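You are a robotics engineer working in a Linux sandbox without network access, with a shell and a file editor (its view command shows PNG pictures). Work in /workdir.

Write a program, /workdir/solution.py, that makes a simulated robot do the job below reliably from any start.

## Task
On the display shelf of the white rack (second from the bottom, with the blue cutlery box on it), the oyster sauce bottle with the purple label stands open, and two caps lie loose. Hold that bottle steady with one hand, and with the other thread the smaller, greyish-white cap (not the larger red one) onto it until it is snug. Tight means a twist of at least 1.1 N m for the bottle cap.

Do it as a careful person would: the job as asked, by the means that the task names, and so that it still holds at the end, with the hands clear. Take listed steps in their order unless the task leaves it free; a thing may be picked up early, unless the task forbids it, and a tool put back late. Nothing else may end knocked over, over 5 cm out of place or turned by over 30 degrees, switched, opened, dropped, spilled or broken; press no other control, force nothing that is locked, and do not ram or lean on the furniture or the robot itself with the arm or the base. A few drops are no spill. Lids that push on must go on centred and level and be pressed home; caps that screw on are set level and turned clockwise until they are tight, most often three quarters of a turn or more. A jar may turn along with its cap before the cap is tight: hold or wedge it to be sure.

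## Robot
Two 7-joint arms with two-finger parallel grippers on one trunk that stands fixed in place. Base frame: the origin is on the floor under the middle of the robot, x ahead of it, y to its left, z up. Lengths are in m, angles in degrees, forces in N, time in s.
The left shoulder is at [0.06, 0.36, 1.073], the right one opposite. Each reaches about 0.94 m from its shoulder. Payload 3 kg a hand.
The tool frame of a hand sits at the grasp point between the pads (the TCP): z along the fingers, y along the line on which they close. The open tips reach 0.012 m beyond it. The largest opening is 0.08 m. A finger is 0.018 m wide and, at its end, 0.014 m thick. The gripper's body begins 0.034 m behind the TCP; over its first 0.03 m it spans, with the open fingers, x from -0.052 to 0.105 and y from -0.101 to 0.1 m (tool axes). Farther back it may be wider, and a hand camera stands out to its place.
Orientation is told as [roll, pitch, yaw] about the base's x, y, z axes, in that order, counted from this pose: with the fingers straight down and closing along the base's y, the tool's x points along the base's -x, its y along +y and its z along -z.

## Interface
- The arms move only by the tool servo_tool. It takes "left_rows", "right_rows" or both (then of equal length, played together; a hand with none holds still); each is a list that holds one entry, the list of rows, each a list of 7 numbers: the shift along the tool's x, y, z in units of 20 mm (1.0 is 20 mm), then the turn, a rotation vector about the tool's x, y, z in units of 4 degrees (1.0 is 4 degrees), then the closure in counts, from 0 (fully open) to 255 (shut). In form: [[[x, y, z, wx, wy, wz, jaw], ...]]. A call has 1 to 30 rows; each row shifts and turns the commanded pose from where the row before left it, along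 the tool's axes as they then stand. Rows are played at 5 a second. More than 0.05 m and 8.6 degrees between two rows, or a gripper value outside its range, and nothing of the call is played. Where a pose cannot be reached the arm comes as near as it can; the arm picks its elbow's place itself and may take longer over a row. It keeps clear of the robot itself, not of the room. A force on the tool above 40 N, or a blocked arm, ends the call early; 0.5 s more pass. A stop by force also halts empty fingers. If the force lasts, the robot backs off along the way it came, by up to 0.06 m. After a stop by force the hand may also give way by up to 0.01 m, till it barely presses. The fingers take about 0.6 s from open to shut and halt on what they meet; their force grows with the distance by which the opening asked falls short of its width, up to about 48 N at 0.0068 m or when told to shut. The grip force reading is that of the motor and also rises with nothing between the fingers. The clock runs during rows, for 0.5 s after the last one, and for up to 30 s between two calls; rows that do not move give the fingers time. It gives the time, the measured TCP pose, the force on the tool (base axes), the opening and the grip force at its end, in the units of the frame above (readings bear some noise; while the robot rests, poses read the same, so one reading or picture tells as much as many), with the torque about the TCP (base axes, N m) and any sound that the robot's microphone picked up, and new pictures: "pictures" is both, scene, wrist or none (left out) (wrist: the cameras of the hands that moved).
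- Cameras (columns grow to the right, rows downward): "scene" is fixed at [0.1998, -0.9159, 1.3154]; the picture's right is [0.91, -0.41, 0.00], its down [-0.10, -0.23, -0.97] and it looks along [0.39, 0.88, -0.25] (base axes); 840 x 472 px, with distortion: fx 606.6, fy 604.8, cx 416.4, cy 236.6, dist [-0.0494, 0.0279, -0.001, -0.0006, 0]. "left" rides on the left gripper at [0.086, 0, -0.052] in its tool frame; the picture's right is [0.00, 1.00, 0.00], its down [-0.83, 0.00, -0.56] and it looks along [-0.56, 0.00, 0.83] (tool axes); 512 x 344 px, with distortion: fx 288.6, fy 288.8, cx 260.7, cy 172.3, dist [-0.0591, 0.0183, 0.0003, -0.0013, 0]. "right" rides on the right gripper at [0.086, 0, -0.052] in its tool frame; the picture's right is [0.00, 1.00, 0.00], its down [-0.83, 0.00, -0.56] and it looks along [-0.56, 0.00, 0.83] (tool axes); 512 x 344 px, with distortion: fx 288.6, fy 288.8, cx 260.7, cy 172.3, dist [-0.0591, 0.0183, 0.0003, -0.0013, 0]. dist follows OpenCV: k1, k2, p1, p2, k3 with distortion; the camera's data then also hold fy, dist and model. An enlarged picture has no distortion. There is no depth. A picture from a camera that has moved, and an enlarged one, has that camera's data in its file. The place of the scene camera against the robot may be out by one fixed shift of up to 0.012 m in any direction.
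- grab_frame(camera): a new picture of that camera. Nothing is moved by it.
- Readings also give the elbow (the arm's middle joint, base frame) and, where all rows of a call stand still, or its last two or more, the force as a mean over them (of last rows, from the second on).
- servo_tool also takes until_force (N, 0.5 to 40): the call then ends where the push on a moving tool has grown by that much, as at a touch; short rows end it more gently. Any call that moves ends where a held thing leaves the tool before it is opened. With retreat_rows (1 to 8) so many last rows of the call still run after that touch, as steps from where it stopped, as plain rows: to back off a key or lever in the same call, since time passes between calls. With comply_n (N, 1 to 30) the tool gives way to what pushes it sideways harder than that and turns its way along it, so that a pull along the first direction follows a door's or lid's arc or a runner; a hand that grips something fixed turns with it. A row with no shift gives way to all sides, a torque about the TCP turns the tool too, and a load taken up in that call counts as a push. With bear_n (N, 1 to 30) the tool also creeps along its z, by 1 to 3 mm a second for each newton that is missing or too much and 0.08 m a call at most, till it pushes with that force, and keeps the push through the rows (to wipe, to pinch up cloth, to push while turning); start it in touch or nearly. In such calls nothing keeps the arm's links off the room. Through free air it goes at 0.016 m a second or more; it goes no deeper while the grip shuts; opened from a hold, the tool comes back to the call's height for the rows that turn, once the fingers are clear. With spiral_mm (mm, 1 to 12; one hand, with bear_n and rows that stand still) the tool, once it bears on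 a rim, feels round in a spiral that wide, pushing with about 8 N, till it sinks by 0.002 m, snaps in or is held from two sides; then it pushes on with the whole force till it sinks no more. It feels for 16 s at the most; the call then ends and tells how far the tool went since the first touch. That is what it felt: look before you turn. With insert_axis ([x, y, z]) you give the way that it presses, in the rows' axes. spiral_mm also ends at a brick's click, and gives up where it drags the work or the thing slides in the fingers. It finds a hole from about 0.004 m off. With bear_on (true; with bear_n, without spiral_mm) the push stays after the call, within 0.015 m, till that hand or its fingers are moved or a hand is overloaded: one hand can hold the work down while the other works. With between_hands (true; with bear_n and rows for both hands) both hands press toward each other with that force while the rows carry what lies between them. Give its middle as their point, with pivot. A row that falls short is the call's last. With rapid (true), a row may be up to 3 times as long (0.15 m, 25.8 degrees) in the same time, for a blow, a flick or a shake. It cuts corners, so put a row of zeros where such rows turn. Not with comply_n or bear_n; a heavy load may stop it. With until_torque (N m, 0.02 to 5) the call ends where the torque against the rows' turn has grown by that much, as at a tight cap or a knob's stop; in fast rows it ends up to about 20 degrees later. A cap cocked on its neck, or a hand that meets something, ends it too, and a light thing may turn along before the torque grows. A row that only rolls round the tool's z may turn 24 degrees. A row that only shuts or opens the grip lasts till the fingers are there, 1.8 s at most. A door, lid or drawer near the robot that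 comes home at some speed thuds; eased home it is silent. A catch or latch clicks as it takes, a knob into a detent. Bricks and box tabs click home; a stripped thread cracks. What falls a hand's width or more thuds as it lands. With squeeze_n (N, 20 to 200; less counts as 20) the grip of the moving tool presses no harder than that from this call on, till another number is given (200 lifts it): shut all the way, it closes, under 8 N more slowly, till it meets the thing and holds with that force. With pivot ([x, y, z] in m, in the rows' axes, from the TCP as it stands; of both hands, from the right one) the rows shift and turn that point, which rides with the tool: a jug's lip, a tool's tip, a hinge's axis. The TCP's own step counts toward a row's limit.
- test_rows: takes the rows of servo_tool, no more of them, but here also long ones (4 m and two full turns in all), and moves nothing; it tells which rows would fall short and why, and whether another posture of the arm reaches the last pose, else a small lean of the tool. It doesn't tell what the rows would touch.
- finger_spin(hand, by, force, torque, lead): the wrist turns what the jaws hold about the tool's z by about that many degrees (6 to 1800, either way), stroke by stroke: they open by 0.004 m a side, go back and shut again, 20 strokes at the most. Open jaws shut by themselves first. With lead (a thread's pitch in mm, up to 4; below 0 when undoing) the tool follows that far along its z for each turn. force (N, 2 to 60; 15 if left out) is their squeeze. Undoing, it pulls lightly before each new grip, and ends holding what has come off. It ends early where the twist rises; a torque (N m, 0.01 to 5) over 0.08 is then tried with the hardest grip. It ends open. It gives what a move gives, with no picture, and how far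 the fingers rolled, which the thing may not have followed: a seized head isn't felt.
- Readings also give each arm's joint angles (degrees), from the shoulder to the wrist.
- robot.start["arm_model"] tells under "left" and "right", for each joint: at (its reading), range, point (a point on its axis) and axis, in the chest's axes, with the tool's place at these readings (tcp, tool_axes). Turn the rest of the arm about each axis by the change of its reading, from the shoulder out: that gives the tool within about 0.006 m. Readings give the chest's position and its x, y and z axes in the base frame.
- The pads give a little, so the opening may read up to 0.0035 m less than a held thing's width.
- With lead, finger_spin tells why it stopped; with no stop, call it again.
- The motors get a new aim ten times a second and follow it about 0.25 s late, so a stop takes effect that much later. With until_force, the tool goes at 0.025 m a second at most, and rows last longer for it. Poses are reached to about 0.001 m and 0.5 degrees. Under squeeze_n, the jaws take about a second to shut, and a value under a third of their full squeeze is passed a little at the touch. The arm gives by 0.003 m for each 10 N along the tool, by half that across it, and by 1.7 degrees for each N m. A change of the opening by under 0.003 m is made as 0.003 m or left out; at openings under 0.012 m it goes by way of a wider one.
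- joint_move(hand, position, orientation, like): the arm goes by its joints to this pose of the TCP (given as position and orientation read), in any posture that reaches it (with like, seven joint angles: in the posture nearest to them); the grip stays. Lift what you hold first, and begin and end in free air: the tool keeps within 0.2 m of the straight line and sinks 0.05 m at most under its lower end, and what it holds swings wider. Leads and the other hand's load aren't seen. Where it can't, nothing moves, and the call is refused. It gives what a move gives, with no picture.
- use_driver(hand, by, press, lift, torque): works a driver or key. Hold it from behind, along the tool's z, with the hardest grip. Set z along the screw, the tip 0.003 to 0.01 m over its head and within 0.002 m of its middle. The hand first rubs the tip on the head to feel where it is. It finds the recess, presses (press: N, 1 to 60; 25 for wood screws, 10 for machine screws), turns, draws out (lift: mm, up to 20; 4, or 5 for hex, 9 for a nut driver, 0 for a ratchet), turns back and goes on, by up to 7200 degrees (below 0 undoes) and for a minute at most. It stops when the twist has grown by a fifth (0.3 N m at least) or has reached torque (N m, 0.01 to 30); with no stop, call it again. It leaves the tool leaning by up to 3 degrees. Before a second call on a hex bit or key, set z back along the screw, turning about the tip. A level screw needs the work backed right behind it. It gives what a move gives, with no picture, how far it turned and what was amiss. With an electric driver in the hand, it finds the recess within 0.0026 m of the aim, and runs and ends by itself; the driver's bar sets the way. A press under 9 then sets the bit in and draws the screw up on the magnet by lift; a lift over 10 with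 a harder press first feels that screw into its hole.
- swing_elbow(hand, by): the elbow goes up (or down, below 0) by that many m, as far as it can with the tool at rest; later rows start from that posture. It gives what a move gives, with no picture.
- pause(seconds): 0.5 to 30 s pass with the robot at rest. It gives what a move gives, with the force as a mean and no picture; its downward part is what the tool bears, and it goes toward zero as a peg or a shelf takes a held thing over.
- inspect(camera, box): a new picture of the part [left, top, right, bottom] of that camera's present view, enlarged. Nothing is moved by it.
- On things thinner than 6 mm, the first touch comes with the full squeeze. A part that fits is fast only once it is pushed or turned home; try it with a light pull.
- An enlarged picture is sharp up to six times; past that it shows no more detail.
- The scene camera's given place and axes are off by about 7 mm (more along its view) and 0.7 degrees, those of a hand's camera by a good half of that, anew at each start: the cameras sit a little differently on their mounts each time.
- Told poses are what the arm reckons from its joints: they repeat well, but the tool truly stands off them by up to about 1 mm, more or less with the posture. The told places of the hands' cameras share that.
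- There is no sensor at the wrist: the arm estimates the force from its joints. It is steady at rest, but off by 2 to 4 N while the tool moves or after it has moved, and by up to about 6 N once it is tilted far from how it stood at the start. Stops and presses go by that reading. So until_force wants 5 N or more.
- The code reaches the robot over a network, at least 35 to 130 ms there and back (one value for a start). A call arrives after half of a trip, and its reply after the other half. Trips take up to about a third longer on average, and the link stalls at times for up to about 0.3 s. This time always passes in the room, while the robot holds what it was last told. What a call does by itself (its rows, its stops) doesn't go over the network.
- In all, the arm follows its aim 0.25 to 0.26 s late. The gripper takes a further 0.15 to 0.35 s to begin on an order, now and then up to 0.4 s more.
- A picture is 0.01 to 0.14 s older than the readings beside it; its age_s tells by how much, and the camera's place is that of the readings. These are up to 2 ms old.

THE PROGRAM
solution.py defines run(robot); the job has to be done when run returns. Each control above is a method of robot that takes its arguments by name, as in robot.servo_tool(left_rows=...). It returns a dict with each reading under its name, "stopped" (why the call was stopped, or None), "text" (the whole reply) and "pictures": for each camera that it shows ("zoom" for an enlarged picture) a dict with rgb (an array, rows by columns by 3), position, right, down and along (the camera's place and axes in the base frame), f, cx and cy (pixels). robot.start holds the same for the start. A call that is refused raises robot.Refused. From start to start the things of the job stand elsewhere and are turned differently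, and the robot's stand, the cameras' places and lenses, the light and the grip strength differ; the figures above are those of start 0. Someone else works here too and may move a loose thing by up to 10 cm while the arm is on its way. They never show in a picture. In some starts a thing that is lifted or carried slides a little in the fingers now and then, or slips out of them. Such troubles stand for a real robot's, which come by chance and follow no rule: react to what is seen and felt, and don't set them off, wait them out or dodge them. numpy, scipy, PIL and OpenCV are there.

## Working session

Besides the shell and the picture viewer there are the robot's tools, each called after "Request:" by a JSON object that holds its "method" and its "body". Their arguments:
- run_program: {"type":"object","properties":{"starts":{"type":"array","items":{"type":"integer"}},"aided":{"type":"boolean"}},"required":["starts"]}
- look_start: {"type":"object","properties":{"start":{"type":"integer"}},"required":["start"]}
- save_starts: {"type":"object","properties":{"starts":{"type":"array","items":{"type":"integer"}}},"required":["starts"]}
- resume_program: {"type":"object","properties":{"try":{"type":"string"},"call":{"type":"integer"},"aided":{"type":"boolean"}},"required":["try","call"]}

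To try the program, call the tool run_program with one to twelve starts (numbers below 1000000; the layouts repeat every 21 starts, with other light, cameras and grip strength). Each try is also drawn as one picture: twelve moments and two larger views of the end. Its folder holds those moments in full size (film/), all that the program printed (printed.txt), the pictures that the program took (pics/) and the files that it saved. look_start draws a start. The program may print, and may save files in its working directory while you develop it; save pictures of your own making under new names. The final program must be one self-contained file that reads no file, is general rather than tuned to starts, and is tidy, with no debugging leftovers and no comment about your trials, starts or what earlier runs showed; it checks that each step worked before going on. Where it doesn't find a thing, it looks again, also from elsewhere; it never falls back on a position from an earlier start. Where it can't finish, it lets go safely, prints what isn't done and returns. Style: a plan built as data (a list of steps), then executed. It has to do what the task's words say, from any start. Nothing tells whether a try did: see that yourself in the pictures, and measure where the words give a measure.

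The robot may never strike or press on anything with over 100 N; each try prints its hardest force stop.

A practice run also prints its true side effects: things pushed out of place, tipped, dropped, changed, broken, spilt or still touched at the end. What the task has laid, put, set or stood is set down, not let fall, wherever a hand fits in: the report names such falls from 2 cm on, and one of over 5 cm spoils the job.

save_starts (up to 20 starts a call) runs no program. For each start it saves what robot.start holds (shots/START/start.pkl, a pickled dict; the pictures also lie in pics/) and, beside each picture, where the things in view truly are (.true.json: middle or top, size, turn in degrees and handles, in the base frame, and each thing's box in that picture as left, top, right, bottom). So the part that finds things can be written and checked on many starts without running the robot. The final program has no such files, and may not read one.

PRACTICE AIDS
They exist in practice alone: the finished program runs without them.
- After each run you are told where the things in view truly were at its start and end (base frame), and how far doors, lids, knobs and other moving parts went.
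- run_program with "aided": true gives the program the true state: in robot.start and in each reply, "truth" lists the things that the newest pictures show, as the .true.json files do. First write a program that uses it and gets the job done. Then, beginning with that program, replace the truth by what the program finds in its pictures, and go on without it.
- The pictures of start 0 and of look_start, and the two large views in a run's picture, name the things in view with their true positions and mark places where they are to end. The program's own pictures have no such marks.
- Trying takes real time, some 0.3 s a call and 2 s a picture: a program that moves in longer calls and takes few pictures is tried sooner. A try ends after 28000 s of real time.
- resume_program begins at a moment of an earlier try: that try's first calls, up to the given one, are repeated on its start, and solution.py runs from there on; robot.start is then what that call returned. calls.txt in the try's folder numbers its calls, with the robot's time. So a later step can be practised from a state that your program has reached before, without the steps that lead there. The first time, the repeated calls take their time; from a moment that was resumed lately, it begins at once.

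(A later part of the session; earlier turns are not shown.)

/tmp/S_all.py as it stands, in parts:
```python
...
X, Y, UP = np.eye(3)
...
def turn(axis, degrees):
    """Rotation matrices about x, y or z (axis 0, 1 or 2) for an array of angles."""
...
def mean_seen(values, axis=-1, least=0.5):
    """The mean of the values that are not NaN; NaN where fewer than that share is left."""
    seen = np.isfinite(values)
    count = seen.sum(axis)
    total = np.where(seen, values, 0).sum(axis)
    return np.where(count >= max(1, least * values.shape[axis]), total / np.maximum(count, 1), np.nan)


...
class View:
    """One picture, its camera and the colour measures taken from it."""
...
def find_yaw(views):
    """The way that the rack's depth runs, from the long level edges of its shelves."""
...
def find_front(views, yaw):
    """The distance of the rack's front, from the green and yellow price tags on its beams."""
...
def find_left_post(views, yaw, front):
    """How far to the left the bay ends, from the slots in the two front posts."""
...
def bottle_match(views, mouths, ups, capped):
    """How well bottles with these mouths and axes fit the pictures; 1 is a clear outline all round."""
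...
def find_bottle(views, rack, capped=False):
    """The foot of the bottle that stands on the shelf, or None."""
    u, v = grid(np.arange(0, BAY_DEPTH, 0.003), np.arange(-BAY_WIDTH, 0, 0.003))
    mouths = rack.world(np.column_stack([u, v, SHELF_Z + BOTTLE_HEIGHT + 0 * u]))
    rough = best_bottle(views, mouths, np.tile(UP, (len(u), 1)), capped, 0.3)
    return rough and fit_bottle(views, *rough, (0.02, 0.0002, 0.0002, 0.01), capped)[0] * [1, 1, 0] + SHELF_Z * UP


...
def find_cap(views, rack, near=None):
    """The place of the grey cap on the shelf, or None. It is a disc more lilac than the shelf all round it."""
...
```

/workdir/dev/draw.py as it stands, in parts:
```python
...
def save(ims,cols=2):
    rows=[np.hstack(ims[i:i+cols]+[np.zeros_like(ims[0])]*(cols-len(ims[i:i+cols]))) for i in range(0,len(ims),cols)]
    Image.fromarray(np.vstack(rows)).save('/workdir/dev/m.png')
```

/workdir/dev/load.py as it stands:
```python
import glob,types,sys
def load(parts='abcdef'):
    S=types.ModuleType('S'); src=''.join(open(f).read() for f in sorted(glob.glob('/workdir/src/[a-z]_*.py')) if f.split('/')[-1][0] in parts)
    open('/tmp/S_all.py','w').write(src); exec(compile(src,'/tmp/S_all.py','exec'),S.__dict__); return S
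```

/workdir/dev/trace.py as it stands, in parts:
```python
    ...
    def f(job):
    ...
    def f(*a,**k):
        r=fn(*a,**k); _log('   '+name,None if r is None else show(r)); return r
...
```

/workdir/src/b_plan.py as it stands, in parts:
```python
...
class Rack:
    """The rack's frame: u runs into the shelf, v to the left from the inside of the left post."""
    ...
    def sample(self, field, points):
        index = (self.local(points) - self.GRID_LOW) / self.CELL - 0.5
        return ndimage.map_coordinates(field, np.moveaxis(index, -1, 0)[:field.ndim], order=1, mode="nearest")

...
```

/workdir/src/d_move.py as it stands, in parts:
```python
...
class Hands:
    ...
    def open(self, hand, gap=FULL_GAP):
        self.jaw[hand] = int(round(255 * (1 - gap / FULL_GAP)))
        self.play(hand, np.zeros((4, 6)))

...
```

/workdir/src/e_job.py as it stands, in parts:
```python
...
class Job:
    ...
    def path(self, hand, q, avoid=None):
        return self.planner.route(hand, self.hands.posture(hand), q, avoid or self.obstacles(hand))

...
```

```bash
cd /workdir && ls runs | tail -12; ls runs/044_start156 | head -30; cat runs/044_start156/printed.txt; head -c 2500 runs/044_start156/log.txt; cat dev/t40.py; cat dev/trace.py
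```

```text
042_start161
042_start162
042_start165
043_start133
044_start148
044_start149
044_start150
044_start151
044_start152
044_start154
044_start155
044_start156
calls.pkl
calls.txt
film
film.png
log.txt
pics
printed.txt
solution.py
survey2.pkl
team2.pkl
watchdog.txt
Could not find the bottle and the cap: the bottle was not seen on the shelf
The cap took a twist of 1.37 N m.
The cap is tight and the bottle stands in its place.
== find the rack
   cpu 2.0 rss 185 MB
== draw the hands back from the rack
   cpu 0.0 rss 185 MB
== find the bottle and the cap
  1 t4 joint l [ 0.5519 -0.1417  1.159 ] gap 0.0799/0.0799 g0 F [ 0.8 -0.1  0.5] Tz 0.20/-0.07 q7 22 sc 2.38 qdev 2 b ([0.868, -0.533, 0.89], 93.0, 0) c None 
  2 t5 joint l [ 0.5015 -0.2687  1.1996] gap 0.0799/0.0799 g0 F [ 0.1 -0.6  0.4] Tz -0.06/0.00 q7 5 sc 1.12 qdev 0 b ([0.868, -0.533, 0.89], 93.0, 0) c None 
  3 t5 grab_ l [ 0.5015 -0.2687  1.1996] gap 0.0799/0.0799 g0 F [ 0.1 -0.6  0.4] Tz -0.06/0.00 q7 5 sc 1.12 b ([0.868, -0.533, 0.89], 93.0, 0) c None 
  4 t7 joint l [ 0.5639 -0.2054  1.1996] gap 0.0799/0.0799 g0 F [-1.2  0.   1.8] Tz 0.15/-0.02 q7 -5 sc 1.75 qdev 0 b ([0.868, -0.533, 0.89], 93.0, 0) c None 
  5 t7 grab_ l [ 0.5639 -0.2054  1.1996] gap 0.0799/0.0799 g0 F [-1.2  0.   1.8] Tz 0.15/-0.02 q7 -5 sc 1.75 b ([0.868, -0.533, 0.89], 93.0, 0) c None 
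  6 t8 joint l [ 0.683  -0.0843  1.1997] gap 0.0799/0.0799 g0 F [ 0.5 -0.2  1.1] Tz 0.12/0.01 q7 -24 sc 1.52 qdev 3 b ([0.868, -0.533, 0.89], 93.0, 0) c None 
  7 t8 grab_ l [ 0.683  -0.0843  1.1997] gap 0.0799/0.0799 g0 F [ 0.5 -0.2  1.1] Tz 0.12/0.01 q7 -24 sc 1.52 b ([0.868, -0.533, 0.89], 93.0, 0) c None 
  8 t11 joint l [ 0.7043 -0.1197  1.0699] gap 0.0799/0.0799 g0 F [-2.4 -2.   0. ] Tz 0.37/-0.09 q7 -44 sc 1.14 qdev 0 b ([0.868, -0.533, 0.89], 93.0, 0) c None 
  9 t12 joint l [ 0.6977 -0.0686  0.9302] gap 0.0799/0.0799 g0 F [-2.2 -0.4  0.5] Tz 0.32/-0.10 q7 -64 sc 2.36 qdev 2 b ([0.868, -0.533, 0.89], 93.0, 0) c ([0.707, -0.382, 0.807], -135.0, 0) 
 10 t12 grab_ l [ 0.6977 -0.0686  0.9302] gap 0.0799/0.0799 g0 F [-2.2 -0.4  0.5] Tz 0.32/-0.10 q7 -64 sc 2.36 b ([0.868, -0.533, 0.89], 93.0, 0) c ([0.707, -0.382, 0.807], -135.0, 0) 
 11 t14 joint l [ 0.599  -0.1887  0.908 ] gap 0.0799/0.0799 g0 F [-0.4  0.5  0.2] Tz -0.06/-0.05 q7 -44 sc 1.99 qdev 1 b ([0.868, -0.533, 0.89], 93.0, 0) c ([0.707, -0.382, 0.807], -135.0, 0) 
 12 t16 joint l [ 0.4732 -0.2969  0.9296] gap 0.0799/0.0799 g0 F [-2.1  0.   0.3] Tz 0.23/-0.13 q7 -22 sc 1.34 qdev 4 b ([0.868, -0.533, 0.89], 93.0, 0) c ([0.707, -0.382, 0.807], -135.0, 0) 
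 13 t16 grab_ l [ 0.4732 -0.2969  0.9296] gap 0.0799/0.0799 g0 F [-2.1  0.   0.3] Tz 0.23/-0.13 q7 -22 sc 1.34 b ([0.868, -0.533, 0.89], 93.0, 0) c ([0.707, -0.382, 0.807], -135.0, 0) 
 14 t17 joint l [ 0.5556 -0.2225  0.9209] gap 0.0799/0.0799 g0 F [-0.9 -1.4  1.3] Tz 0.21/-0.21 q7 -38 sc 2.23 qdev 0 b ([0.868, -0.533, 0.89], 93.0, 0) c ([0.707, -0.382, 0import pickle,numpy as np
from load import load; from ov import pic
S=load('abc'); np.set_printoptions(suppress=True,linewidth=200,precision=3)
R='/workdir/runs/042_start162/'; d=pickle.load(open(R+'survey1.pkl','rb'))
V=lambda f:S.View(pic(R+'pics/'+f+'.png'),d['shifts'][f[4:]])
views=[V(f) for f in '099_left 101_left 104_left 111_left 117_left 127_right 130_right 138_right 147_right 161_right'.split()]
yaw=S.find_yaw(views); front=S.find_front(views,yaw); left=S.find_left_post(views,yaw,front); print(yaw,front,left)
rack=S.Rack(yaw,front,left); print(S.find_bottle(views,rack))
m=(d['foot']+.181*S.UP)[None]
print([S.bottle_match([v],m,S.UP[None],False).round(2)[0] for v in views],S.bottle_match(views,m,S.UP[None],False))
for f in ('074_left','076_left'):
    v=V(f); s=S.find_bottle([v],rack); print(s, v.pixels(d['foot']+np.array([.089,.155,.181])[:,None]*S.UP).round())
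    if s is not None: print(v.pixels(s+np.array([.089,.155,.181])[:,None]*S.UP).round(),S.bottle_match([v],(s+.181*S.UP)[None],S.UP[None],False))


# ======== dev only
import pickle, time, sys, faulthandler, resource
faulthandler.dump_traceback_later(1800,exit=True,file=open('watchdog.txt','w'))
np.set_printoptions(suppress=True,linewidth=200,precision=4)
_CALLS=open('calls.pkl','wb'); _LOG=open('log.txt','w'); _J=[None]; _last=[None]
def _log(*a): print(*a,file=_LOG,flush=True)
def _truth(H,name):
    t=[t for t in H.now.get('truth',[]) if t['name']==name and t['centre'][2]<1.15]
    return t[0] if t else None
def _tr(H):
    b,c=_truth(H,'oyster sauce bottle'),_truth(H,'bottle cap')
    return 'b %s c %s'%(b and (b['centre'],b['yaw'],b['tilt']),c and (c['centre'],c['yaw'],c['tilt']))
_call=Hands.call; _n=[0]
def call(self,control,**a):
    before={h:(self.posture(h),self.pose(h)) for h in OTHER}
    r=_call(self,control,**a); _n[0]+=1; J=_J[0]
    pickle.dump((_n[0],control,a,before,{h:(self.posture(h),self.pose(h)) for h in OTHER},r['stopped']),_CALLS); _CALLS.flush()
    h=a.get('hand') or a.get('camera') or ('left' if 'left_rows' in a else 'right')
    opts={k:v for k,v in a.items() if k not in('left_rows','right_rows','hand','camera','position','orientation','like')}
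    extra=''
    if h in OTHER:
        if J and J.planner: extra=' sc %.2f'%J.planner.score(h,self.posture(h),J.planner.body(OTHER[h],self.posture(OTHER[h])))
        if 'like' in a:
            dev=np.abs(self.posture(h)-a['like']).max(); extra+=' qdev %.0f'%dev
            if dev>10: extra+=' like %s got %s'%(np.round(a['like']),self.posture(h).round())
        _log('%3d t%.0f %s %s%s'%(_n[0],self.now['clock'],control[:5],h[0],opts or ''),self.pose(h)[0],'gap %.4f/%.4f g%.0f'%(self.gap(h),self.gap(OTHER[h]),self.now[h+'_grip_force']),'F',np.array(self.now[h+'_contact_force']),'Tz %.2f/%.2f'%(self.torque(h)[2],self.torque(OTHER[h])[2]),'q7 %.0f'%self.posture(h)[6]+extra,_tr(self),(r['stopped'] or '')[:70],*[l[:120] for l in r['text'].split('\n') if 'reach' in l or 'sound' in l or 'heard' in l])
    return r
Hands.call=call
def _keep(name,x): pickle.dump(x,open(name+'.pkl','wb'))
def _wrap(name,action):
    def f(job):
        _J[0]=job; _log('==',name); t=time.process_time()
        try: action(job)
        except Trouble as e: _log('!! TROUBLE',e); raise
        finally:
            if action is Job.survey and job.foot is not None: _log('   rack',job.rack.yaw,job.rack.origin@job.rack.axes,'foot',job.foot,'cap',job.cap)
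            if action is Job.take_places and job.team: T=job.team; _keep('team%d'%job.surveys,T); _log('   team',T.worker,'%.2f'%T.score,T.bench,'carry %.2f dip %d legs %d entry %.2f hold %.2f'%(T.carry.score,T.carry.dip,len(T.carry.poses),T.carry.entry.score,T.hold.score))
            if action is Job.reach_bottle: _log('   foot',job.foot)
            _log('   cpu %.1f rss %d MB'%(time.process_time()-t,resource.getrusage(resource.RUSAGE_SELF).ru_maxrss/1024))
    return f
WORK=[(n,_wrap(n,a),g) for n,a,g in WORK]; TIDYING=[(n,_wrap(n,a),g) for n,a,g in TIDYING]
def _spy(name,show):
    fn=globals()[name]
    def f(*a,**k):
        r=fn(*a,**k); _log('   '+name,None if r is None else show(r)); return r
    globals()[name]=f
_spy('find_bottle',lambda r:r); _spy('find_cap',lambda r:r); _spy('find_held_bottle',lambda r:(r[0],np.degrees(r[1][:2]).round(1)))
_fc=find_clutter
def find_clutter(views,rack,foot):
    r=_fc(views,rack,foot); J=_J[0]
    pickle.dump(dict(taken=np.packbits(r),yaw=rack.yaw,origin=rack.origin,foot=foot,cap=J.cap,shifts=J.shifts,truth=J.hands.now.get('truth'),q={h:J.hands.posture(h) for h in OTHER}),open('survey%d.pkl'%J.surveys,'wb')); return r
_tw=Job.twist
def twist(self):
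    r=_tw(self); _log('   twist %.2f'%r); return r
Job.twist=twist
_st=Job.steer
def steer(self,hand,poses):
    r=_st(self,hand,poses)
    if r<0.5: _log('   steer %s %.2f (%d poses)'%(hand,r,len(poses)))
    return r
Job.steer=steer
_td=Job.touch_down
def touch_down(self,offset):
    r=_td(self,offset); _log('   landing %.1f at'%(r*1000),np.array(offset)*1000); return r
Job.touch_down=touch_down
```

```bash
cd /workdir && grep -nE "grab_|find_|TROUBLE|rack|==" runs/044_start156/log.txt | cut -c1-110 | head -50; ls runs/044_start156/pics | grep png | head -40 | tr '\n' ' '
```

```text
1:== find the rack
3:== draw the hands back from the rack
5:== find the bottle and the cap
8:  3 t5 grab_ l [ 0.5015 -0.2687  1.1996] gap 0.0799/0.0799 g0 F [ 0.1 -0.6  0.4] Tz -0.06/0.00 q7 5 sc 1.12 
10:  5 t7 grab_ l [ 0.5639 -0.2054  1.1996] gap 0.0799/0.0799 g0 F [-1.2  0.   1.8] Tz 0.15/-0.02 q7 -5 sc 1.7
12:  7 t8 grab_ l [ 0.683  -0.0843  1.1997] gap 0.0799/0.0799 g0 F [ 0.5 -0.2  1.1] Tz 0.12/0.01 q7 -24 sc 1.5
15: 10 t12 grab_ l [ 0.6977 -0.0686  0.9302] gap 0.0799/0.0799 g0 F [-2.2 -0.4  0.5] Tz 0.32/-0.10 q7 -64 sc 2
18: 13 t16 grab_ l [ 0.4732 -0.2969  0.9296] gap 0.0799/0.0799 g0 F [-2.1  0.   0.3] Tz 0.23/-0.13 q7 -22 sc 1
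21: 16 t19 grab_ l [ 0.6208 -0.1471  0.9304] gap 0.0799/0.0799 g0 F [-2.7 -0.9 -0.7] Tz 0.13/-0.19 q7 -54 sc 2
24: 19 t21 grab_ r [ 0.3336 -0.44    1.1995] gap 0.0799/0.0799 g0 F [-1.3  0.  -0.4] Tz -0.06/-0.07 q7 35 sc 1
26: 21 t23 grab_ r [ 0.2144 -0.5614  1.2002] gap 0.0799/0.0799 g0 F [-0.6  0.2  0.5] Tz 0.03/-0.11 q7 14 sc 1.
28: 23 t25 grab_ r [ 0.0954 -0.6817  1.1997] gap 0.0799/0.0799 g0 F [-0.8 -0.2  1.5] Tz -0.24/-0.01 q7 -15 sc 
31: 26 t29 grab_ r [ 0.0249 -0.7539  0.9297] gap 0.0799/0.0799 g0 F [-0.3 -0.1  1.5] Tz -0.01/0.05 q7 -36 sc 1
36: 31 t35 grab_ r [ 0.1017 -0.6743  0.9305] gap 0.0799/0.0799 g0 F [-0.9 -0.8 -0.1] Tz -0.11/0.16 q7 53 sc 0.
37:   find_bottle None
38:   find_cap [ 0.4267 -0.6778  0.8   ]
39:!! TROUBLE the bottle was not seen on the shelf
42:== find the bottle and the cap
46: 36 t53 grab_ l [ 0.4946 -0.2755  1.1995] gap 0.0799/0.0799 g0 F [-0.3 -0.9  0.6] Tz 0.05/0.04 q7 5 sc 1.52
48: 38 t55 grab_ l [ 0.6131 -0.1539  1.1996] gap 0.0799/0.0799 g0 F [-0.6 -1.3  1. ] Tz 0.21/-0.02 q7 -16 sc 1
50: 40 t57 grab_ l [ 0.7331 -0.0329  1.1999] gap 0.0799/0.0799 g0 F [-1.5 -1.2  1.2] Tz 0.14/0.06 q7 -35 sc 1.
53: 43 t59 grab_ l [ 0.7471 -0.019   0.9297] gap 0.0799/0.0799 g0 F [-1.3 -1.9  0.7] Tz 0.33/0.11 q7 -74 sc 2.
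56: 46 t63 grab_ l [ 0.5244 -0.2453  0.9302] gap 0.0799/0.0799 g0 F [-1.6 -0.7  0.4] Tz 0.26/-0.01 q7 -42 sc 2
58: 48 t65 grab_ l [ 0.6701 -0.0979  0.9301] gap 0.0799/0.0799 g0 F [-1.4 -0.4  0.6] Tz 0.16/-0.06 q7 -64 sc 2
66: 56 t77 grab_ r [ 0.2631 -0.5109  1.1998] gap 0.0799/0.0799 g0 F [-1.5 -0.8  0.6] Tz -0.09/0.10 q7 25 sc 1.
69: 59 t80 grab_ r [ 0.1447 -0.6327  1.1998] gap 0.0799/0.0799 g0 F [-1.2 -0.6  1.4] Tz -0.09/0.13 q7 -7 sc 0.
73: 63 t85 grab_ r [ 0.0325 -0.7462  0.93  ] gap 0.0799/0.0799 g0 F [-1.9 -1.2  0.6] Tz -0.02/0.17 q7 -36 sc 0
78: 68 t91 grab_ r [ 0.1087 -0.6678  0.9301] gap 0.0799/0.0799 g0 F [-1.3 -0.9  1.1] Tz 0.02/0.05 q7 50 sc 1.0
79:   find_bottle [ 0.8694 -0.5327  0.8   ]
80:   find_cap [ 0.7075 -0.3787  0.8   ]
81:   rack -45.0 [0.644  0.5125 0.    ] foot [ 0.8694 -0.5327  0.8   ] cap [ 0.7075 -0.3787  0.8   ]
83:== bring the arms into place
104:== reach for the bottle
112: 94 t150 grab_ r [ 0.7149 -0.3119  0.9792] gap 0.0799/0.0799 g0 F [-2.7  0.3 -0.5] Tz -0.01/0.72 q7 -134 s
113:   find_bottle [ 0.8559 -0.5092  0.8   ]
115: 96 t151 grab_ r [ 0.7428 -0.3607  0.9763] gap 0.0799/0.0799 g0 F [-2.7  0.8  0.8] Tz -0.04/0.67 q7 -137 s
116:   find_bottle [ 0.8727 -0.5349  0.8   ]
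118: 98 t152 grab_ r [ 0.7721 -0.408   0.9743] gap 0.0799/0.0799 g0 F [-1.7 -0.3  0.4] Tz -0.10/0.68 q7 -134 s
119:   find_bottle [ 0.8716 -0.5336  0.8   ]
121:100 t154 grab_ r [ 0.8005 -0.456   0.9712] gap 0.0799/0.0799 g0 F [-3.  -0.1  0.9] Tz 0.08/0.72 q7 -132 sc
122:   find_bottle [ 0.8703 -0.5319  0.8   ]
124:102 t155 grab_ r [ 0.834  -0.4941  0.9718] gap 0.0799/0.0799 g0 F [-2.7  0.2  1.3] Tz 0.10/0.68 q7 -133 sc
125:   find_bottle [ 0.8705 -0.5328  0.8   ]
130:== bring the bottle out
146:== hold the bottle steady
154:== find the cap
157:== pick up the cap
167:135 t211 grab_ r [ 0.7072 -0.3783  0.8484] gap 0.0796/0.0510 g0 F [-1.4  0.9  1.1] Tz -0.17/0.51 q7 -13 sc
168:   find_cap [ 0.7103 -0.3808  0.8   ]
185:== set the cap on the bottle
000_left.png 000_right.png 000_scene.png 004_left.png 006_left.png 008_left.png 012_left.png 015_left.png 019_left.png 022_right.png 025_right.png 027_right.png 031_right.png 037_right.png 043_left.png 046_left.png 048_left.png 051_left.png 055_left.png 057_left.png 067_right.png 071_right.png 075_right.png 081_right.png 112_right.png 114_right.png 116_right.png 118_right.png 121_right.png 159_right.png 189_right.png 191_right.png 193_right.png 195_right.png 297_right.png 299_right.png 301_right.png 304_right.png 340_right.png 
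```

```bash
cd /workdir/dev && cat > t44.py <<'E'
import pickle,numpy as np
from load import load; from ov import pic
S=load('abc'); np.set_printoptions(suppress=True,linewidth=200,precision=3)
R='/workdir/runs/044_start156/'; d=pickle.load(open(R+'survey2.pkl','rb'))
V=lambda f:S.View(pic(R+'pics/'+f+'.png'),d['shifts'][f[4:]])
sc=S.View(pic(R+'pics/000_scene.png'),fingers=False)
st=[V('000_left'),V('000_right')]
for names in ('004_left 006_left 008_left 012_left 015_left 019_left 022_right 025_right 027_right 031_right 037_right','043_left 046_left 048_left 051_left 055_left 057_left 067_right 071_right 075_right 081_right'):
    views=[V(f) for f in names.split()]
    yaw=S.find_yaw(views+st); front=S.find_front(views,yaw); left=S.find_left_post(views+[sc],yaw,front); print(yaw,front,left)
    rack=S.Rack(yaw,front,left); print(S.find_bottle(views,rack),S.find_cap(views,rack))
    m=(d['foot']+.181*S.UP)[None]
    print([S.bottle_match([v],m,S.UP[None],False).round(2)[0] for v in views],S.bottle_match(views,m,S.UP[None],False))
E
python3 t44.py; cat mont.py | head -20
```

```text
-45.0 0.6420000000000003 0.2074999999999654
None [ 0.427 -0.678  0.8  ]
[np.float64(0.96), np.float64(0.95), np.float64(0.95), np.float64(0.84), np.float64(0.85), np.float64(0.87), np.float64(0.81), np.float64(0.81), np.float64(0.64), np.float64(0.0), np.float64(0.72)] [0.842]
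-45.0 0.6440000000000003 0.5124999999999589
[ 0.869 -0.533  0.8  ] [ 0.707 -0.379  0.8  ]
[np.float64(0.96), np.float64(0.96), np.float64(0.95), np.float64(0.0), np.float64(0.87), np.float64(0.86), np.float64(0.84), np.float64(0.67), np.float64(0.0), np.float64(0.72)] [0.854]
import pickle, numpy as np, json
from PIL import Image
for g in range(0,21,4):
    W=Image.new('RGB',(1680,944))
    for i,s in enumerate(range(g,min(g+4,21))):
        st=pickle.load(open(f'shots/{s}/start.pkl','rb'))
        W.paste(Image.fromarray(st['pictures']['scene']['rgb']),((i%2)*840,(i//2)*472))
    W.save(f'dev/scene_{g}.png')
for s in range(21):
    st=pickle.load(open(f'shots/{s}/start.pkl','rb'))
    print(s, st['left_position'],st['left_orientation'],st['right_position'],st['right_orientation'],st['chest position'],st['pictures']['scene']['position'],st['pictures']['scene']['along'])
    seen=set()
    for c in ['scene','left','right']:
        for t in json.load(open(f'shots/{s}/pics/000_{c}.true.json'))['things']:
            if t['centre'][2]<1.15 and str(t['centre']) not in seen:
                seen.add(str(t['centre'])); print('    ',t['name'],t['centre'],{k:v for k,v in t.items() if k not in ('name','centre','box')})
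```

```bash
cd /workdir/dev && cat > t45.py <<'E'
import pickle,numpy as np,cv2
from scipy import ndimage
from load import load; from ov import pic
S=load('abc'); np.set_printoptions(suppress=True,linewidth=200,precision=3)
from PIL import Image
R='/workdir/runs/044_start156/'; d=pickle.load(open(R+'survey2.pkl','rb'))
V=lambda f:S.View(pic(R+'pics/'+f+'.png'),d['shifts'][f[4:]])
sc=S.View(pic(R+'pics/000_scene.png'),fingers=False)
def prof(views,yaw,front):
    z, v = np.meshgrid(np.arange(0.6, 1.3, 0.0025), np.arange(-1.4, 1.4, 0.0025), indexing="ij")
    spots = np.stack([front + 0 * v, v, z], -1) @ S.turn(2, yaw).T
    out=[];faces=[]
    for view in views:
        face = view.sample(view.light, spots)
        plain = np.nan_to_num(face).astype(np.float32)
        slots = np.minimum(*[cv2.morphologyEx(plain, cv2.MORPH_BLACKHAT, np.ones(size)) for size in ((17, 1), (1, 5))])
        slots = np.where(np.isfinite(face), np.minimum(slots, 0.15), np.nan)
        slots = S.mean_seen(slots.reshape(-1, 20, slots.shape[1]), 1, 0.9)
        seen = np.isfinite(slots)
        slots = np.where(seen, ndimage.uniform_filter1d(np.nan_to_num(slots), 12), 9)
        lower = np.take_along_axis(np.sort(slots, 0), seen.sum(0)[None] // 3, 0)[0]
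        out.append(np.where(seen.sum(0) >= 4, lower, np.nan)); faces.append(plain)
    return v[0],np.array(out),faces
for k,names in enumerate(('004_left 006_left 008_left 012_left 015_left 019_left 022_right 025_right 027_right 031_right 037_right','043_left 046_left 048_left 051_left 055_left 057_left 067_right 071_right 075_right 081_right')):
    views=[V(f) for f in names.split()]+[sc]
    v,P,faces=prof(views,-45,.643)
    for x in (.5325,.2275,.5325-1.16,.2275-1.16):
        i=np.abs(v-x).argmin(); print(round(x,3),P[:,i],np.nansum(P[:,i]).round(3))
    if k==0:
        im=np.concatenate([np.clip((f[::-1,::-1]-3)*100,0,255) for f in faces[:6]+faces[-3:]],0).astype(np.uint8)
        Image.fromarray(im).resize((784,im.shape[0]*7//10)).save('m.png')
E
python3 t45.py
```

```text
0.532 [  nan   nan 0.036   nan   nan   nan   nan   nan   nan   nan   nan 0.001] 0.037
0.228 [0.003 0.001 0.002 0.013   nan 0.02  0.007   nan   nan   nan   nan 0.001] 0.047
-0.627 [nan nan nan nan nan nan nan nan nan nan nan nan] 0.0
-0.932 [nan nan nan nan nan nan nan nan nan nan nan nan] 0.0
0.532 [  nan 0.038 0.039 0.027   nan   nan   nan   nan   nan   nan 0.001] 0.106
0.228 [0.002 0.001 0.003   nan 0.021 0.013   nan   nan   nan   nan 0.001] 0.042
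-0.627 [nan nan nan nan nan nan nan nan nan nan nan] 0.0
-0.932 [nan nan nan nan nan nan nan nan nan nan nan] 0.0
```

View /workdir/dev/m.png

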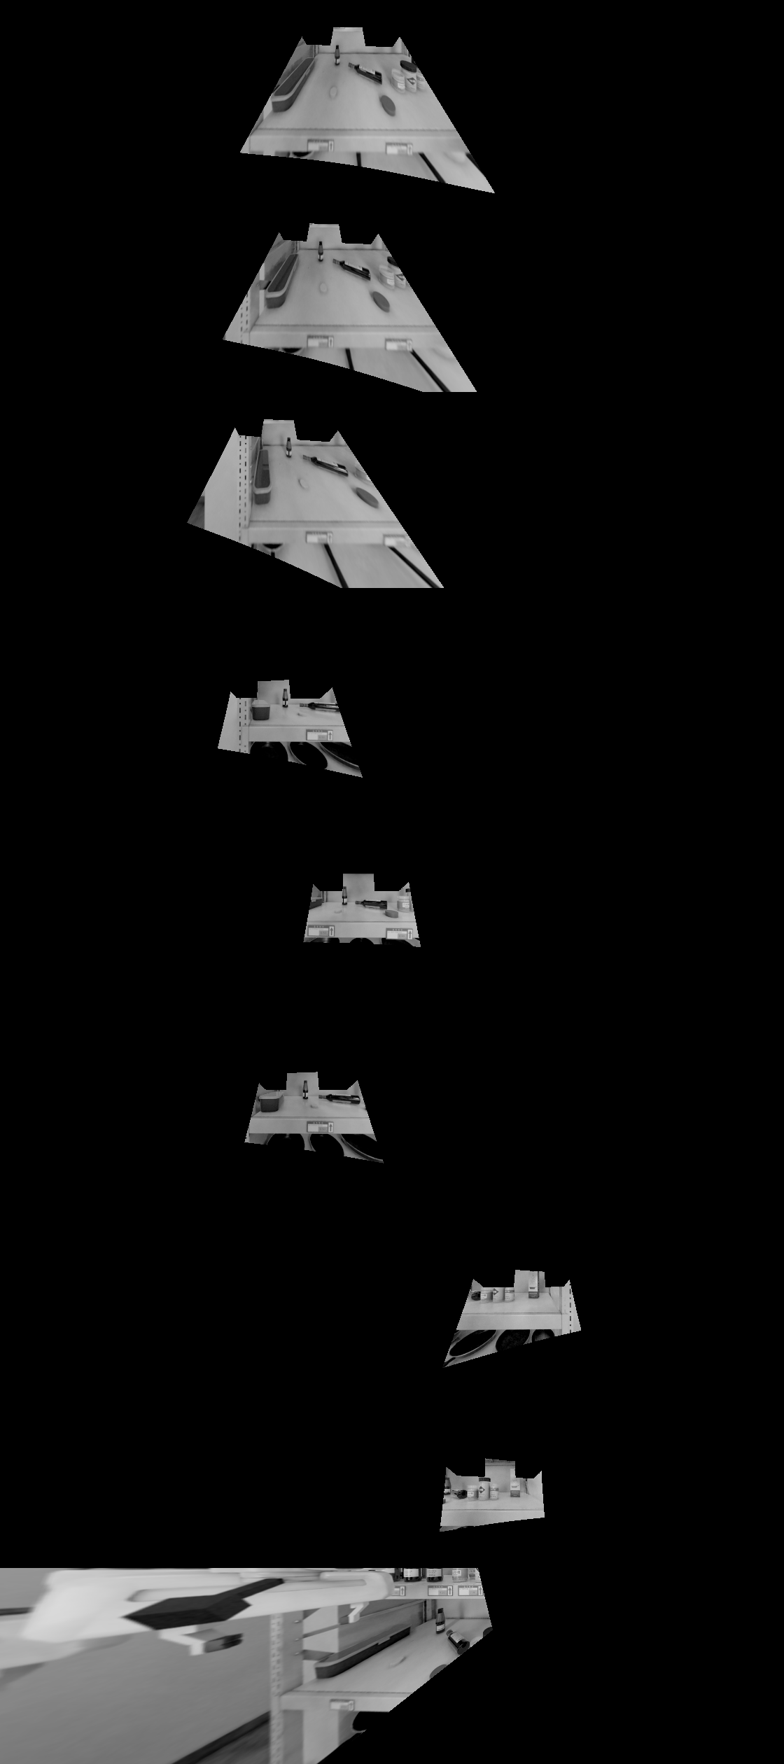

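```bash
cd /workdir/dev && cat > t46.py <<'E'
import pickle,numpy as np,cv2,glob,os,re,sys
from scipy import ndimage
from load import load; from ov import pic
S=load('abc')
def prof(views,yaw,front):
    z, v = np.meshgrid(np.arange(0.6, 1.3, 0.0025), np.arange(-1.4, 1.4, 0.0025), indexing="ij")
    spots = np.stack([front + 0 * v, v, z], -1) @ S.turn(2, yaw).T
    out=[]
    for view in views:
        face = view.sample(view.light, spots)
        plain = np.nan_to_num(face).astype(np.float32)
        slots = np.minimum(*[cv2.morphologyEx(plain, cv2.MORPH_BLACKHAT, np.ones(size)) for size in ((17, 1), (1, 5))])
        slots = np.where(np.isfinite(face), np.minimum(slots, 0.15), np.nan)
        out.append(S.mean_seen(slots.reshape(-1, 20, slots.shape[1]), 1, 0.9).astype(np.float32))
    return v[0],np.array(out)
res={}
for R in sorted(glob.glob('/workdir/runs/0[234]*_start*/')):
    if not os.path.exists(R+'log.txt'): continue
    pk=sorted(glob.glob(R+'survey*.pkl'))
    if not pk: continue
    L=open(R+'log.txt').read().split('\n')
    try:
        i0=next(i for i,l in enumerate(L) if l.startswith('== find the bottle and'))
        i1=next(i for i,l in enumerate(L) if i>i0 and 'find_bottle' in l)
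    except StopIteration: continue
    n0=sum('grab_' in l for l in L[:i0]); n=sum('grab_' in l for l in L[i0:i1])
    names=[f for f in sorted(os.listdir(R+'pics')) if f.endswith('.png') and not f.startswith('000')][n0:n0+n]
    d=pickle.load(open(pk[-1],'rb'))
    start=int(R.split('start')[-1][:-1])
    if n<4 or 'shifts' not in d: continue
    try:
        views=[S.View(pic(R+'pics/'+f),d['shifts'][f[4:-4]]) for f in names]+[S.View(pic(R+'pics/000_scene.png'),fingers=False)]
    except Exception as e: print(R,e); continue
    o=d['origin']@S.turn(2,d['yaw'])
    v,P=prof(views,d['yaw'],o[0])
    res[start]=(v,P,o[1],R)
pickle.dump(res,open('/tmp/posts.pkl','wb')); print(len(res),sorted(res))
E
time python3 t46.py
```

```text
47 [42, 43, 44, 45, 46, 47, 48, 49, 50, 51, 52, 53, 54, 55, 56, 57, 58, 59, 60, 61, 62, 65, 71, 72, 77, 78, 81, 82, 98, 102, 119, 131, 132, 133, 147, 148, 149, 150, 151, 152, 153, 154, 155, 156, 161, 162, 165]
real	0m28.964s
user	0m27.482s
sys	0m0.684s
```

```bash
cd /workdir/dev && cat > t47.py <<'E'
import pickle,numpy as np
from scipy import ndimage
np.set_printoptions(suppress=True,linewidth=220,precision=2)
res=pickle.load(open('/tmp/posts.pkl','rb'))
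def method(v,P,least,base,scene_base,q=3):
    slotted=0
    for k,slots in enumerate(P):
        seen=np.isfinite(slots)
        slots=np.where(seen,ndimage.uniform_filter1d(np.nan_to_num(slots),12),9)
        lower=np.take_along_axis(np.sort(slots,0),seen.sum(0)[None]//q,0)[0]
        slotted=slotted+np.where(seen.sum(0)>=least,lower-(scene_base if k==len(P)-1 else base),0)
    both=slotted+np.interp(v-1.16,v,slotted)
    return np.where(np.abs(v-.58)<.6,both,-1)
for args in [(4,0,0),(4,.008,0),(4,.012,0),(4,.016,0),(4,.012,.012),(3,.012,0),(3,.016,0),(5,.012,0),(4,.008,0,5),(4,.012,0,5),(3,.012,0,5)]:
    T,F=[],[]
    for s,(v,P,left,R) in res.items():
        b=method(v,P,*args); near=np.abs(v-left-.02)<.03
        T.append(b[near].max()); F.append(b[~near].max())
    T,F=np.array(T)*100,np.array(F)*100; o=np.argsort(T-F)[:6]
    print(args,'minT %.1f maxF %.1f'%(T.min(),F.max()),[(list(res)[i],round(T[i],1),round(F[i],1)) for i in o])
print(np.array([r[2] for r in res.values()]))
E
python3 t47.py | sed 's/np.float64//g'
```

```text
(4, 0, 0) minT 4.5 maxF 9.9 [(156, (4.5), (5.0)), (51, (8.2), (5.8)), (72, (8.5), (5.1)), (43, (10.9), (6.4)), (81, (11.1), (6.1)), (147, (15.5), (9.9))]
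(4, 0.008, 0) minT 2.9 maxF 4.3 [(156, (2.9), (1.4)), (72, (6.9), (3.5)), (43, (8.5), (4.0)), (51, (6.6), (1.8)), (81, (8.7), (2.6)), (147, (10.7), (4.3))]
(4, 0.012, 0) minT 2.5 maxF 3.1 [(156, (2.5), (0.6)), (72, (6.1), (3.1)), (43, (7.3), (2.8)), (51, (5.8), (0.7)), (42, (8.9), (3.0)), (81, (7.5), (1.0))]
(4, 0.016, 0) minT 2.1 maxF 2.7 [(156, (2.1), (-0.2)), (72, (5.3), (2.7)), (43, (6.1), (1.6)), (51, (5.0), (-0.0)), (42, (6.9), (1.8)), (98, (5.4), (-0.8))]
(4, 0.012, 0.012) minT 1.3 maxF 1.8 [(156, (1.3), (-0.6)), (72, (3.7), (0.7)), (43, (6.1), (1.6)), (51, (3.4), (-1.7)), (42, (7.7), (1.8)), (81, (5.1), (-1.4))]
(3, 0.012, 0) minT 7.3 maxF 6.0 [(72, (12.2), (6.0)), (42, (8.9), (2.3)), (147, (8.3), (1.5)), (60, (8.1), (0.4)), (56, (7.3), (-1.0)), (81, (9.5), (1.0))]
(3, 0.016, 0) minT 5.7 maxF 4.8 [(72, (10.6), (4.8)), (42, (6.9), (0.7)), (147, (5.9), (-1.3)), (60, (6.9), (-0.8)), (56, (5.7), (-2.6)), (156, (7.7), (-0.9))]
(5, 0.012, 0) minT 2.5 maxF 3.1 [(81, (2.9), (2.1)), (156, (2.5), (0.5)), (165, (3.1), (0.6)), (72, (5.7), (3.1)), (51, (4.7), (1.0)), (102, (4.4), (0.4))]
(4, 0.008, 0, 5) minT 2.1 maxF 3.8 [(156, (2.1), (0.1)), (72, (5.1), (2.9)), (51, (4.8), (0.3)), (155, (8.3), (3.4)), (46, (6.2), (1.1)), (42, (8.9), (3.8))]
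(4, 0.012, 0, 5) minT 1.7 maxF 2.6 [(72, (4.7), (2.5)), (156, (1.7), (-0.7)), (42, (6.9), (2.6)), (51, (4.0), (-0.3)), (155, (6.7), (2.2)), (77, (4.0), (-1.0))]
(3, 0.012, 0, 5) minT 4.9 maxF 1.7 [(42, (6.9), (1.5)), (147, (4.9), (-0.9)), (56, (5.2), (-1.3)), (72, (8.1), (1.7)), (77, (5.0), (-1.5)), (155, (7.6), (1.1))]
[0.31 0.31 0.36 0.17 0.31 0.21 0.41 0.16 0.37 0.52 0.26 0.26 0.26 0.31 0.41 0.21 0.22 0.31 0.46 0.22 0.27 0.36 0.46 0.46 0.36 0.52 0.41 0.22 0.21 0.41 0.41 0.21 0.41 0.16 0.31 0.41 0.41 0.22 0.47 0.32 0.36 0.16 0.31
 0.22 0.16 0.36 0.51]
```

```bash
cd /workdir/dev && sed -i 's/^for args in .*/for args in [(3,.012,0,5),(3,.012,.012,5),(3,.008,.008,5),(3,.01,.01,5),(3,.01,.01,4),(3,.01,.01,6),(3,.01,.01,20),(2,.012,.012,5)]:/; s/^print(np.array.*//' t47.py && python3 t47.py | sed 's/np.float64//g'
```

```text
(3, 0.012, 0, 5) minT 4.9 maxF 1.7 [(42, (6.9), (1.5)), (147, (4.9), (-0.9)), (56, (5.2), (-1.3)), (72, (8.1), (1.7)), (77, (5.0), (-1.5)), (155, (7.6), (1.1))]
(3, 0.012, 0.012, 5) minT 3.2 maxF 0.3 [(42, (5.7), (0.3)), (147, (3.7), (-2.1)), (56, (4.0), (-2.5)), (72, (5.7), (-0.7)), (77, (3.8), (-2.7)), (155, (6.4), (-0.1))]
(3, 0.008, 0.008, 5) minT 5.6 maxF 2.3 [(42, (8.1), (2.3)), (56, (6.0), (-0.5)), (77, (5.8), (-0.7)), (72, (7.9), (1.3)), (155, (8.8), (1.9)), (147, (6.5), (-0.5))]
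(3, 0.01, 0.01, 5) minT 4.4 maxF 1.3 [(42, (6.9), (1.3)), (56, (5.0), (-1.5)), (72, (6.7), (0.3)), (77, (4.8), (-1.7)), (147, (5.1), (-1.5)), (155, (7.6), (0.9))]
(3, 0.01, 0.01, 4) minT 5.4 maxF 1.4 [(147, (6.2), (0.4)), (72, (6.8), (0.4)), (46, (6.7), (0.3)), (162, (6.6), (-0.4)), (56, (5.8), (-1.3)), (156, (6.1), (-1.0))]
(3, 0.01, 0.01, 6) minT 3.4 maxF 0.3 [(56, (4.1), (-2.0)), (77, (3.4), (-2.8)), (42, (5.7), (-0.4)), (147, (4.8), (-1.5)), (72, (6.7), (0.3)), (155, (5.1), (-1.4))]
(3, 0.01, 0.01, 20) minT 2.7 maxF -1.0 [(147, (3.4), (-1.5)), (56, (2.8), (-2.3)), (71, (3.6), (-1.6)), (161, (3.6), (-1.9)), (60, (3.3), (-2.3)), (43, (3.7), (-1.9))]
(2, 0.012, 0.012, 5) minT 3.2 maxF -0.2 [(42, (5.7), (-0.2)), (147, (4.4), (-2.7)), (56, (4.8), (-2.5)), (77, (4.7), (-2.7)), (155, (6.4), (-1.1)), (98, (3.2), (-4.3))]
```

```bash
cd /workdir && cp -r src /tmp/src_044 && python3 - <<'E'
p='src/c_see.py'; s=open(p).read()
s=s.replace("""seen.sum(0)[None] // 3, 0)[0]
        slotted = slotted + np.where(seen.sum(0) >= 4, lower, 0)""","""seen.sum(0)[None] // 4, 0)[0]
        slotted = slotted + np.where(seen.sum(0) >= 3, lower - 0.01, 0)   # a plain column counts against a post""")
open(p,'w').write(s)
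E
cd dev && python3 t44.py | grep -v np.float && cat > t48.py <<'E'
exec(open('t47.py').read().split('for args')[0])
e=[]
for s,(v,P,left,R) in res.items():
    e.append((v[method(v,P,3,.01,.01,4).argmax()]-.02-left)*1000)
print(np.round(e))
E
python3 t48.py; cd .. && dev/mk.sh && python3 -m pyflakes solution.py 2>&1 | head; awk 'length>125{print FILENAME": "FNR": "length}' solution.py; grep -nE "truth|pickle|open\(|start [0-9]|print" solution.py; wc -l solution.py
```

```text
-45.0 0.6420000000000003 0.5149999999999588
[ 0.869 -0.532  0.8  ] [ 0.706 -0.378  0.8  ]
-45.0 0.6440000000000003 0.5124999999999589
[ 0.869 -0.533  0.8  ] [ 0.707 -0.379  0.8  ]
[-0.  0.  2.  0.  0.  0. -0. -2. -5. -7.  0. -2.  0.  0.  2.  5.  0.  2.  0.  0.  0.  0. -7.  0.  0. -7.  0. 12.  0.  0.  2.  0. -2.  0.  3.  0. -2. -2.  0. -3.  0.  2.  0.  0. -2.  0.  0.]
python3.13: No module named pyflakes
310:            straight = ndimage.minimum_filter(left, footprint=[[0, 1, 0], [1, 0, 1], [0, 1, 0]]) + cost
1141:    def open(self, hand, gap=FULL_GAP):
1149:            self.open(hand, np.clip(width, 0, gap))
1312:            self.hands.open(self.worker)
1714:        print(f"The cap took a twist of {peaks.max():.2f} N m.")
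1784:            print(f"Could not {name}: {trouble}")
1795:    print("Not done: " + "; ".join(undone) if undone else "The cap is tight and the bottle stands in its place.")
1795 solution.py
```

```bash
cd /workdir && python3 - <<'E'
import ast,re,collections
src=open('solution.py').read(); t=ast.parse(src)
names=set()
for n in ast.walk(t):
    if isinstance(n,(ast.FunctionDef,ast.ClassDef)): names.add(n.name)
for n in t.body:
    if isinstance(n,ast.Assign):
        for x in ast.walk(n.targets[0]):
            if isinstance(x,ast.Name): names.add(x.id)
for n in ast.walk(t):
    if isinstance(n,ast.Attribute) and isinstance(n.ctx,ast.Store): names.add(n.attr)
print([n for n in names if len(re.findall(r'\b'+n+r'\b',src))<2])
for f in ast.walk(t):
    if isinstance(f,ast.FunctionDef):
        st={x.id for x in ast.walk(f) if isinstance(x,ast.Name) and isinstance(x.ctx,ast.Store)}|{a.arg for a in f.args.args}
        ld={x.id for x in ast.walk(f) if isinstance(x,ast.Name) and isinstance(x.ctx,ast.Load)}
        if st-ld-{'_','self'}: print(f.name,st-ld)
E
```

```text
[]
```

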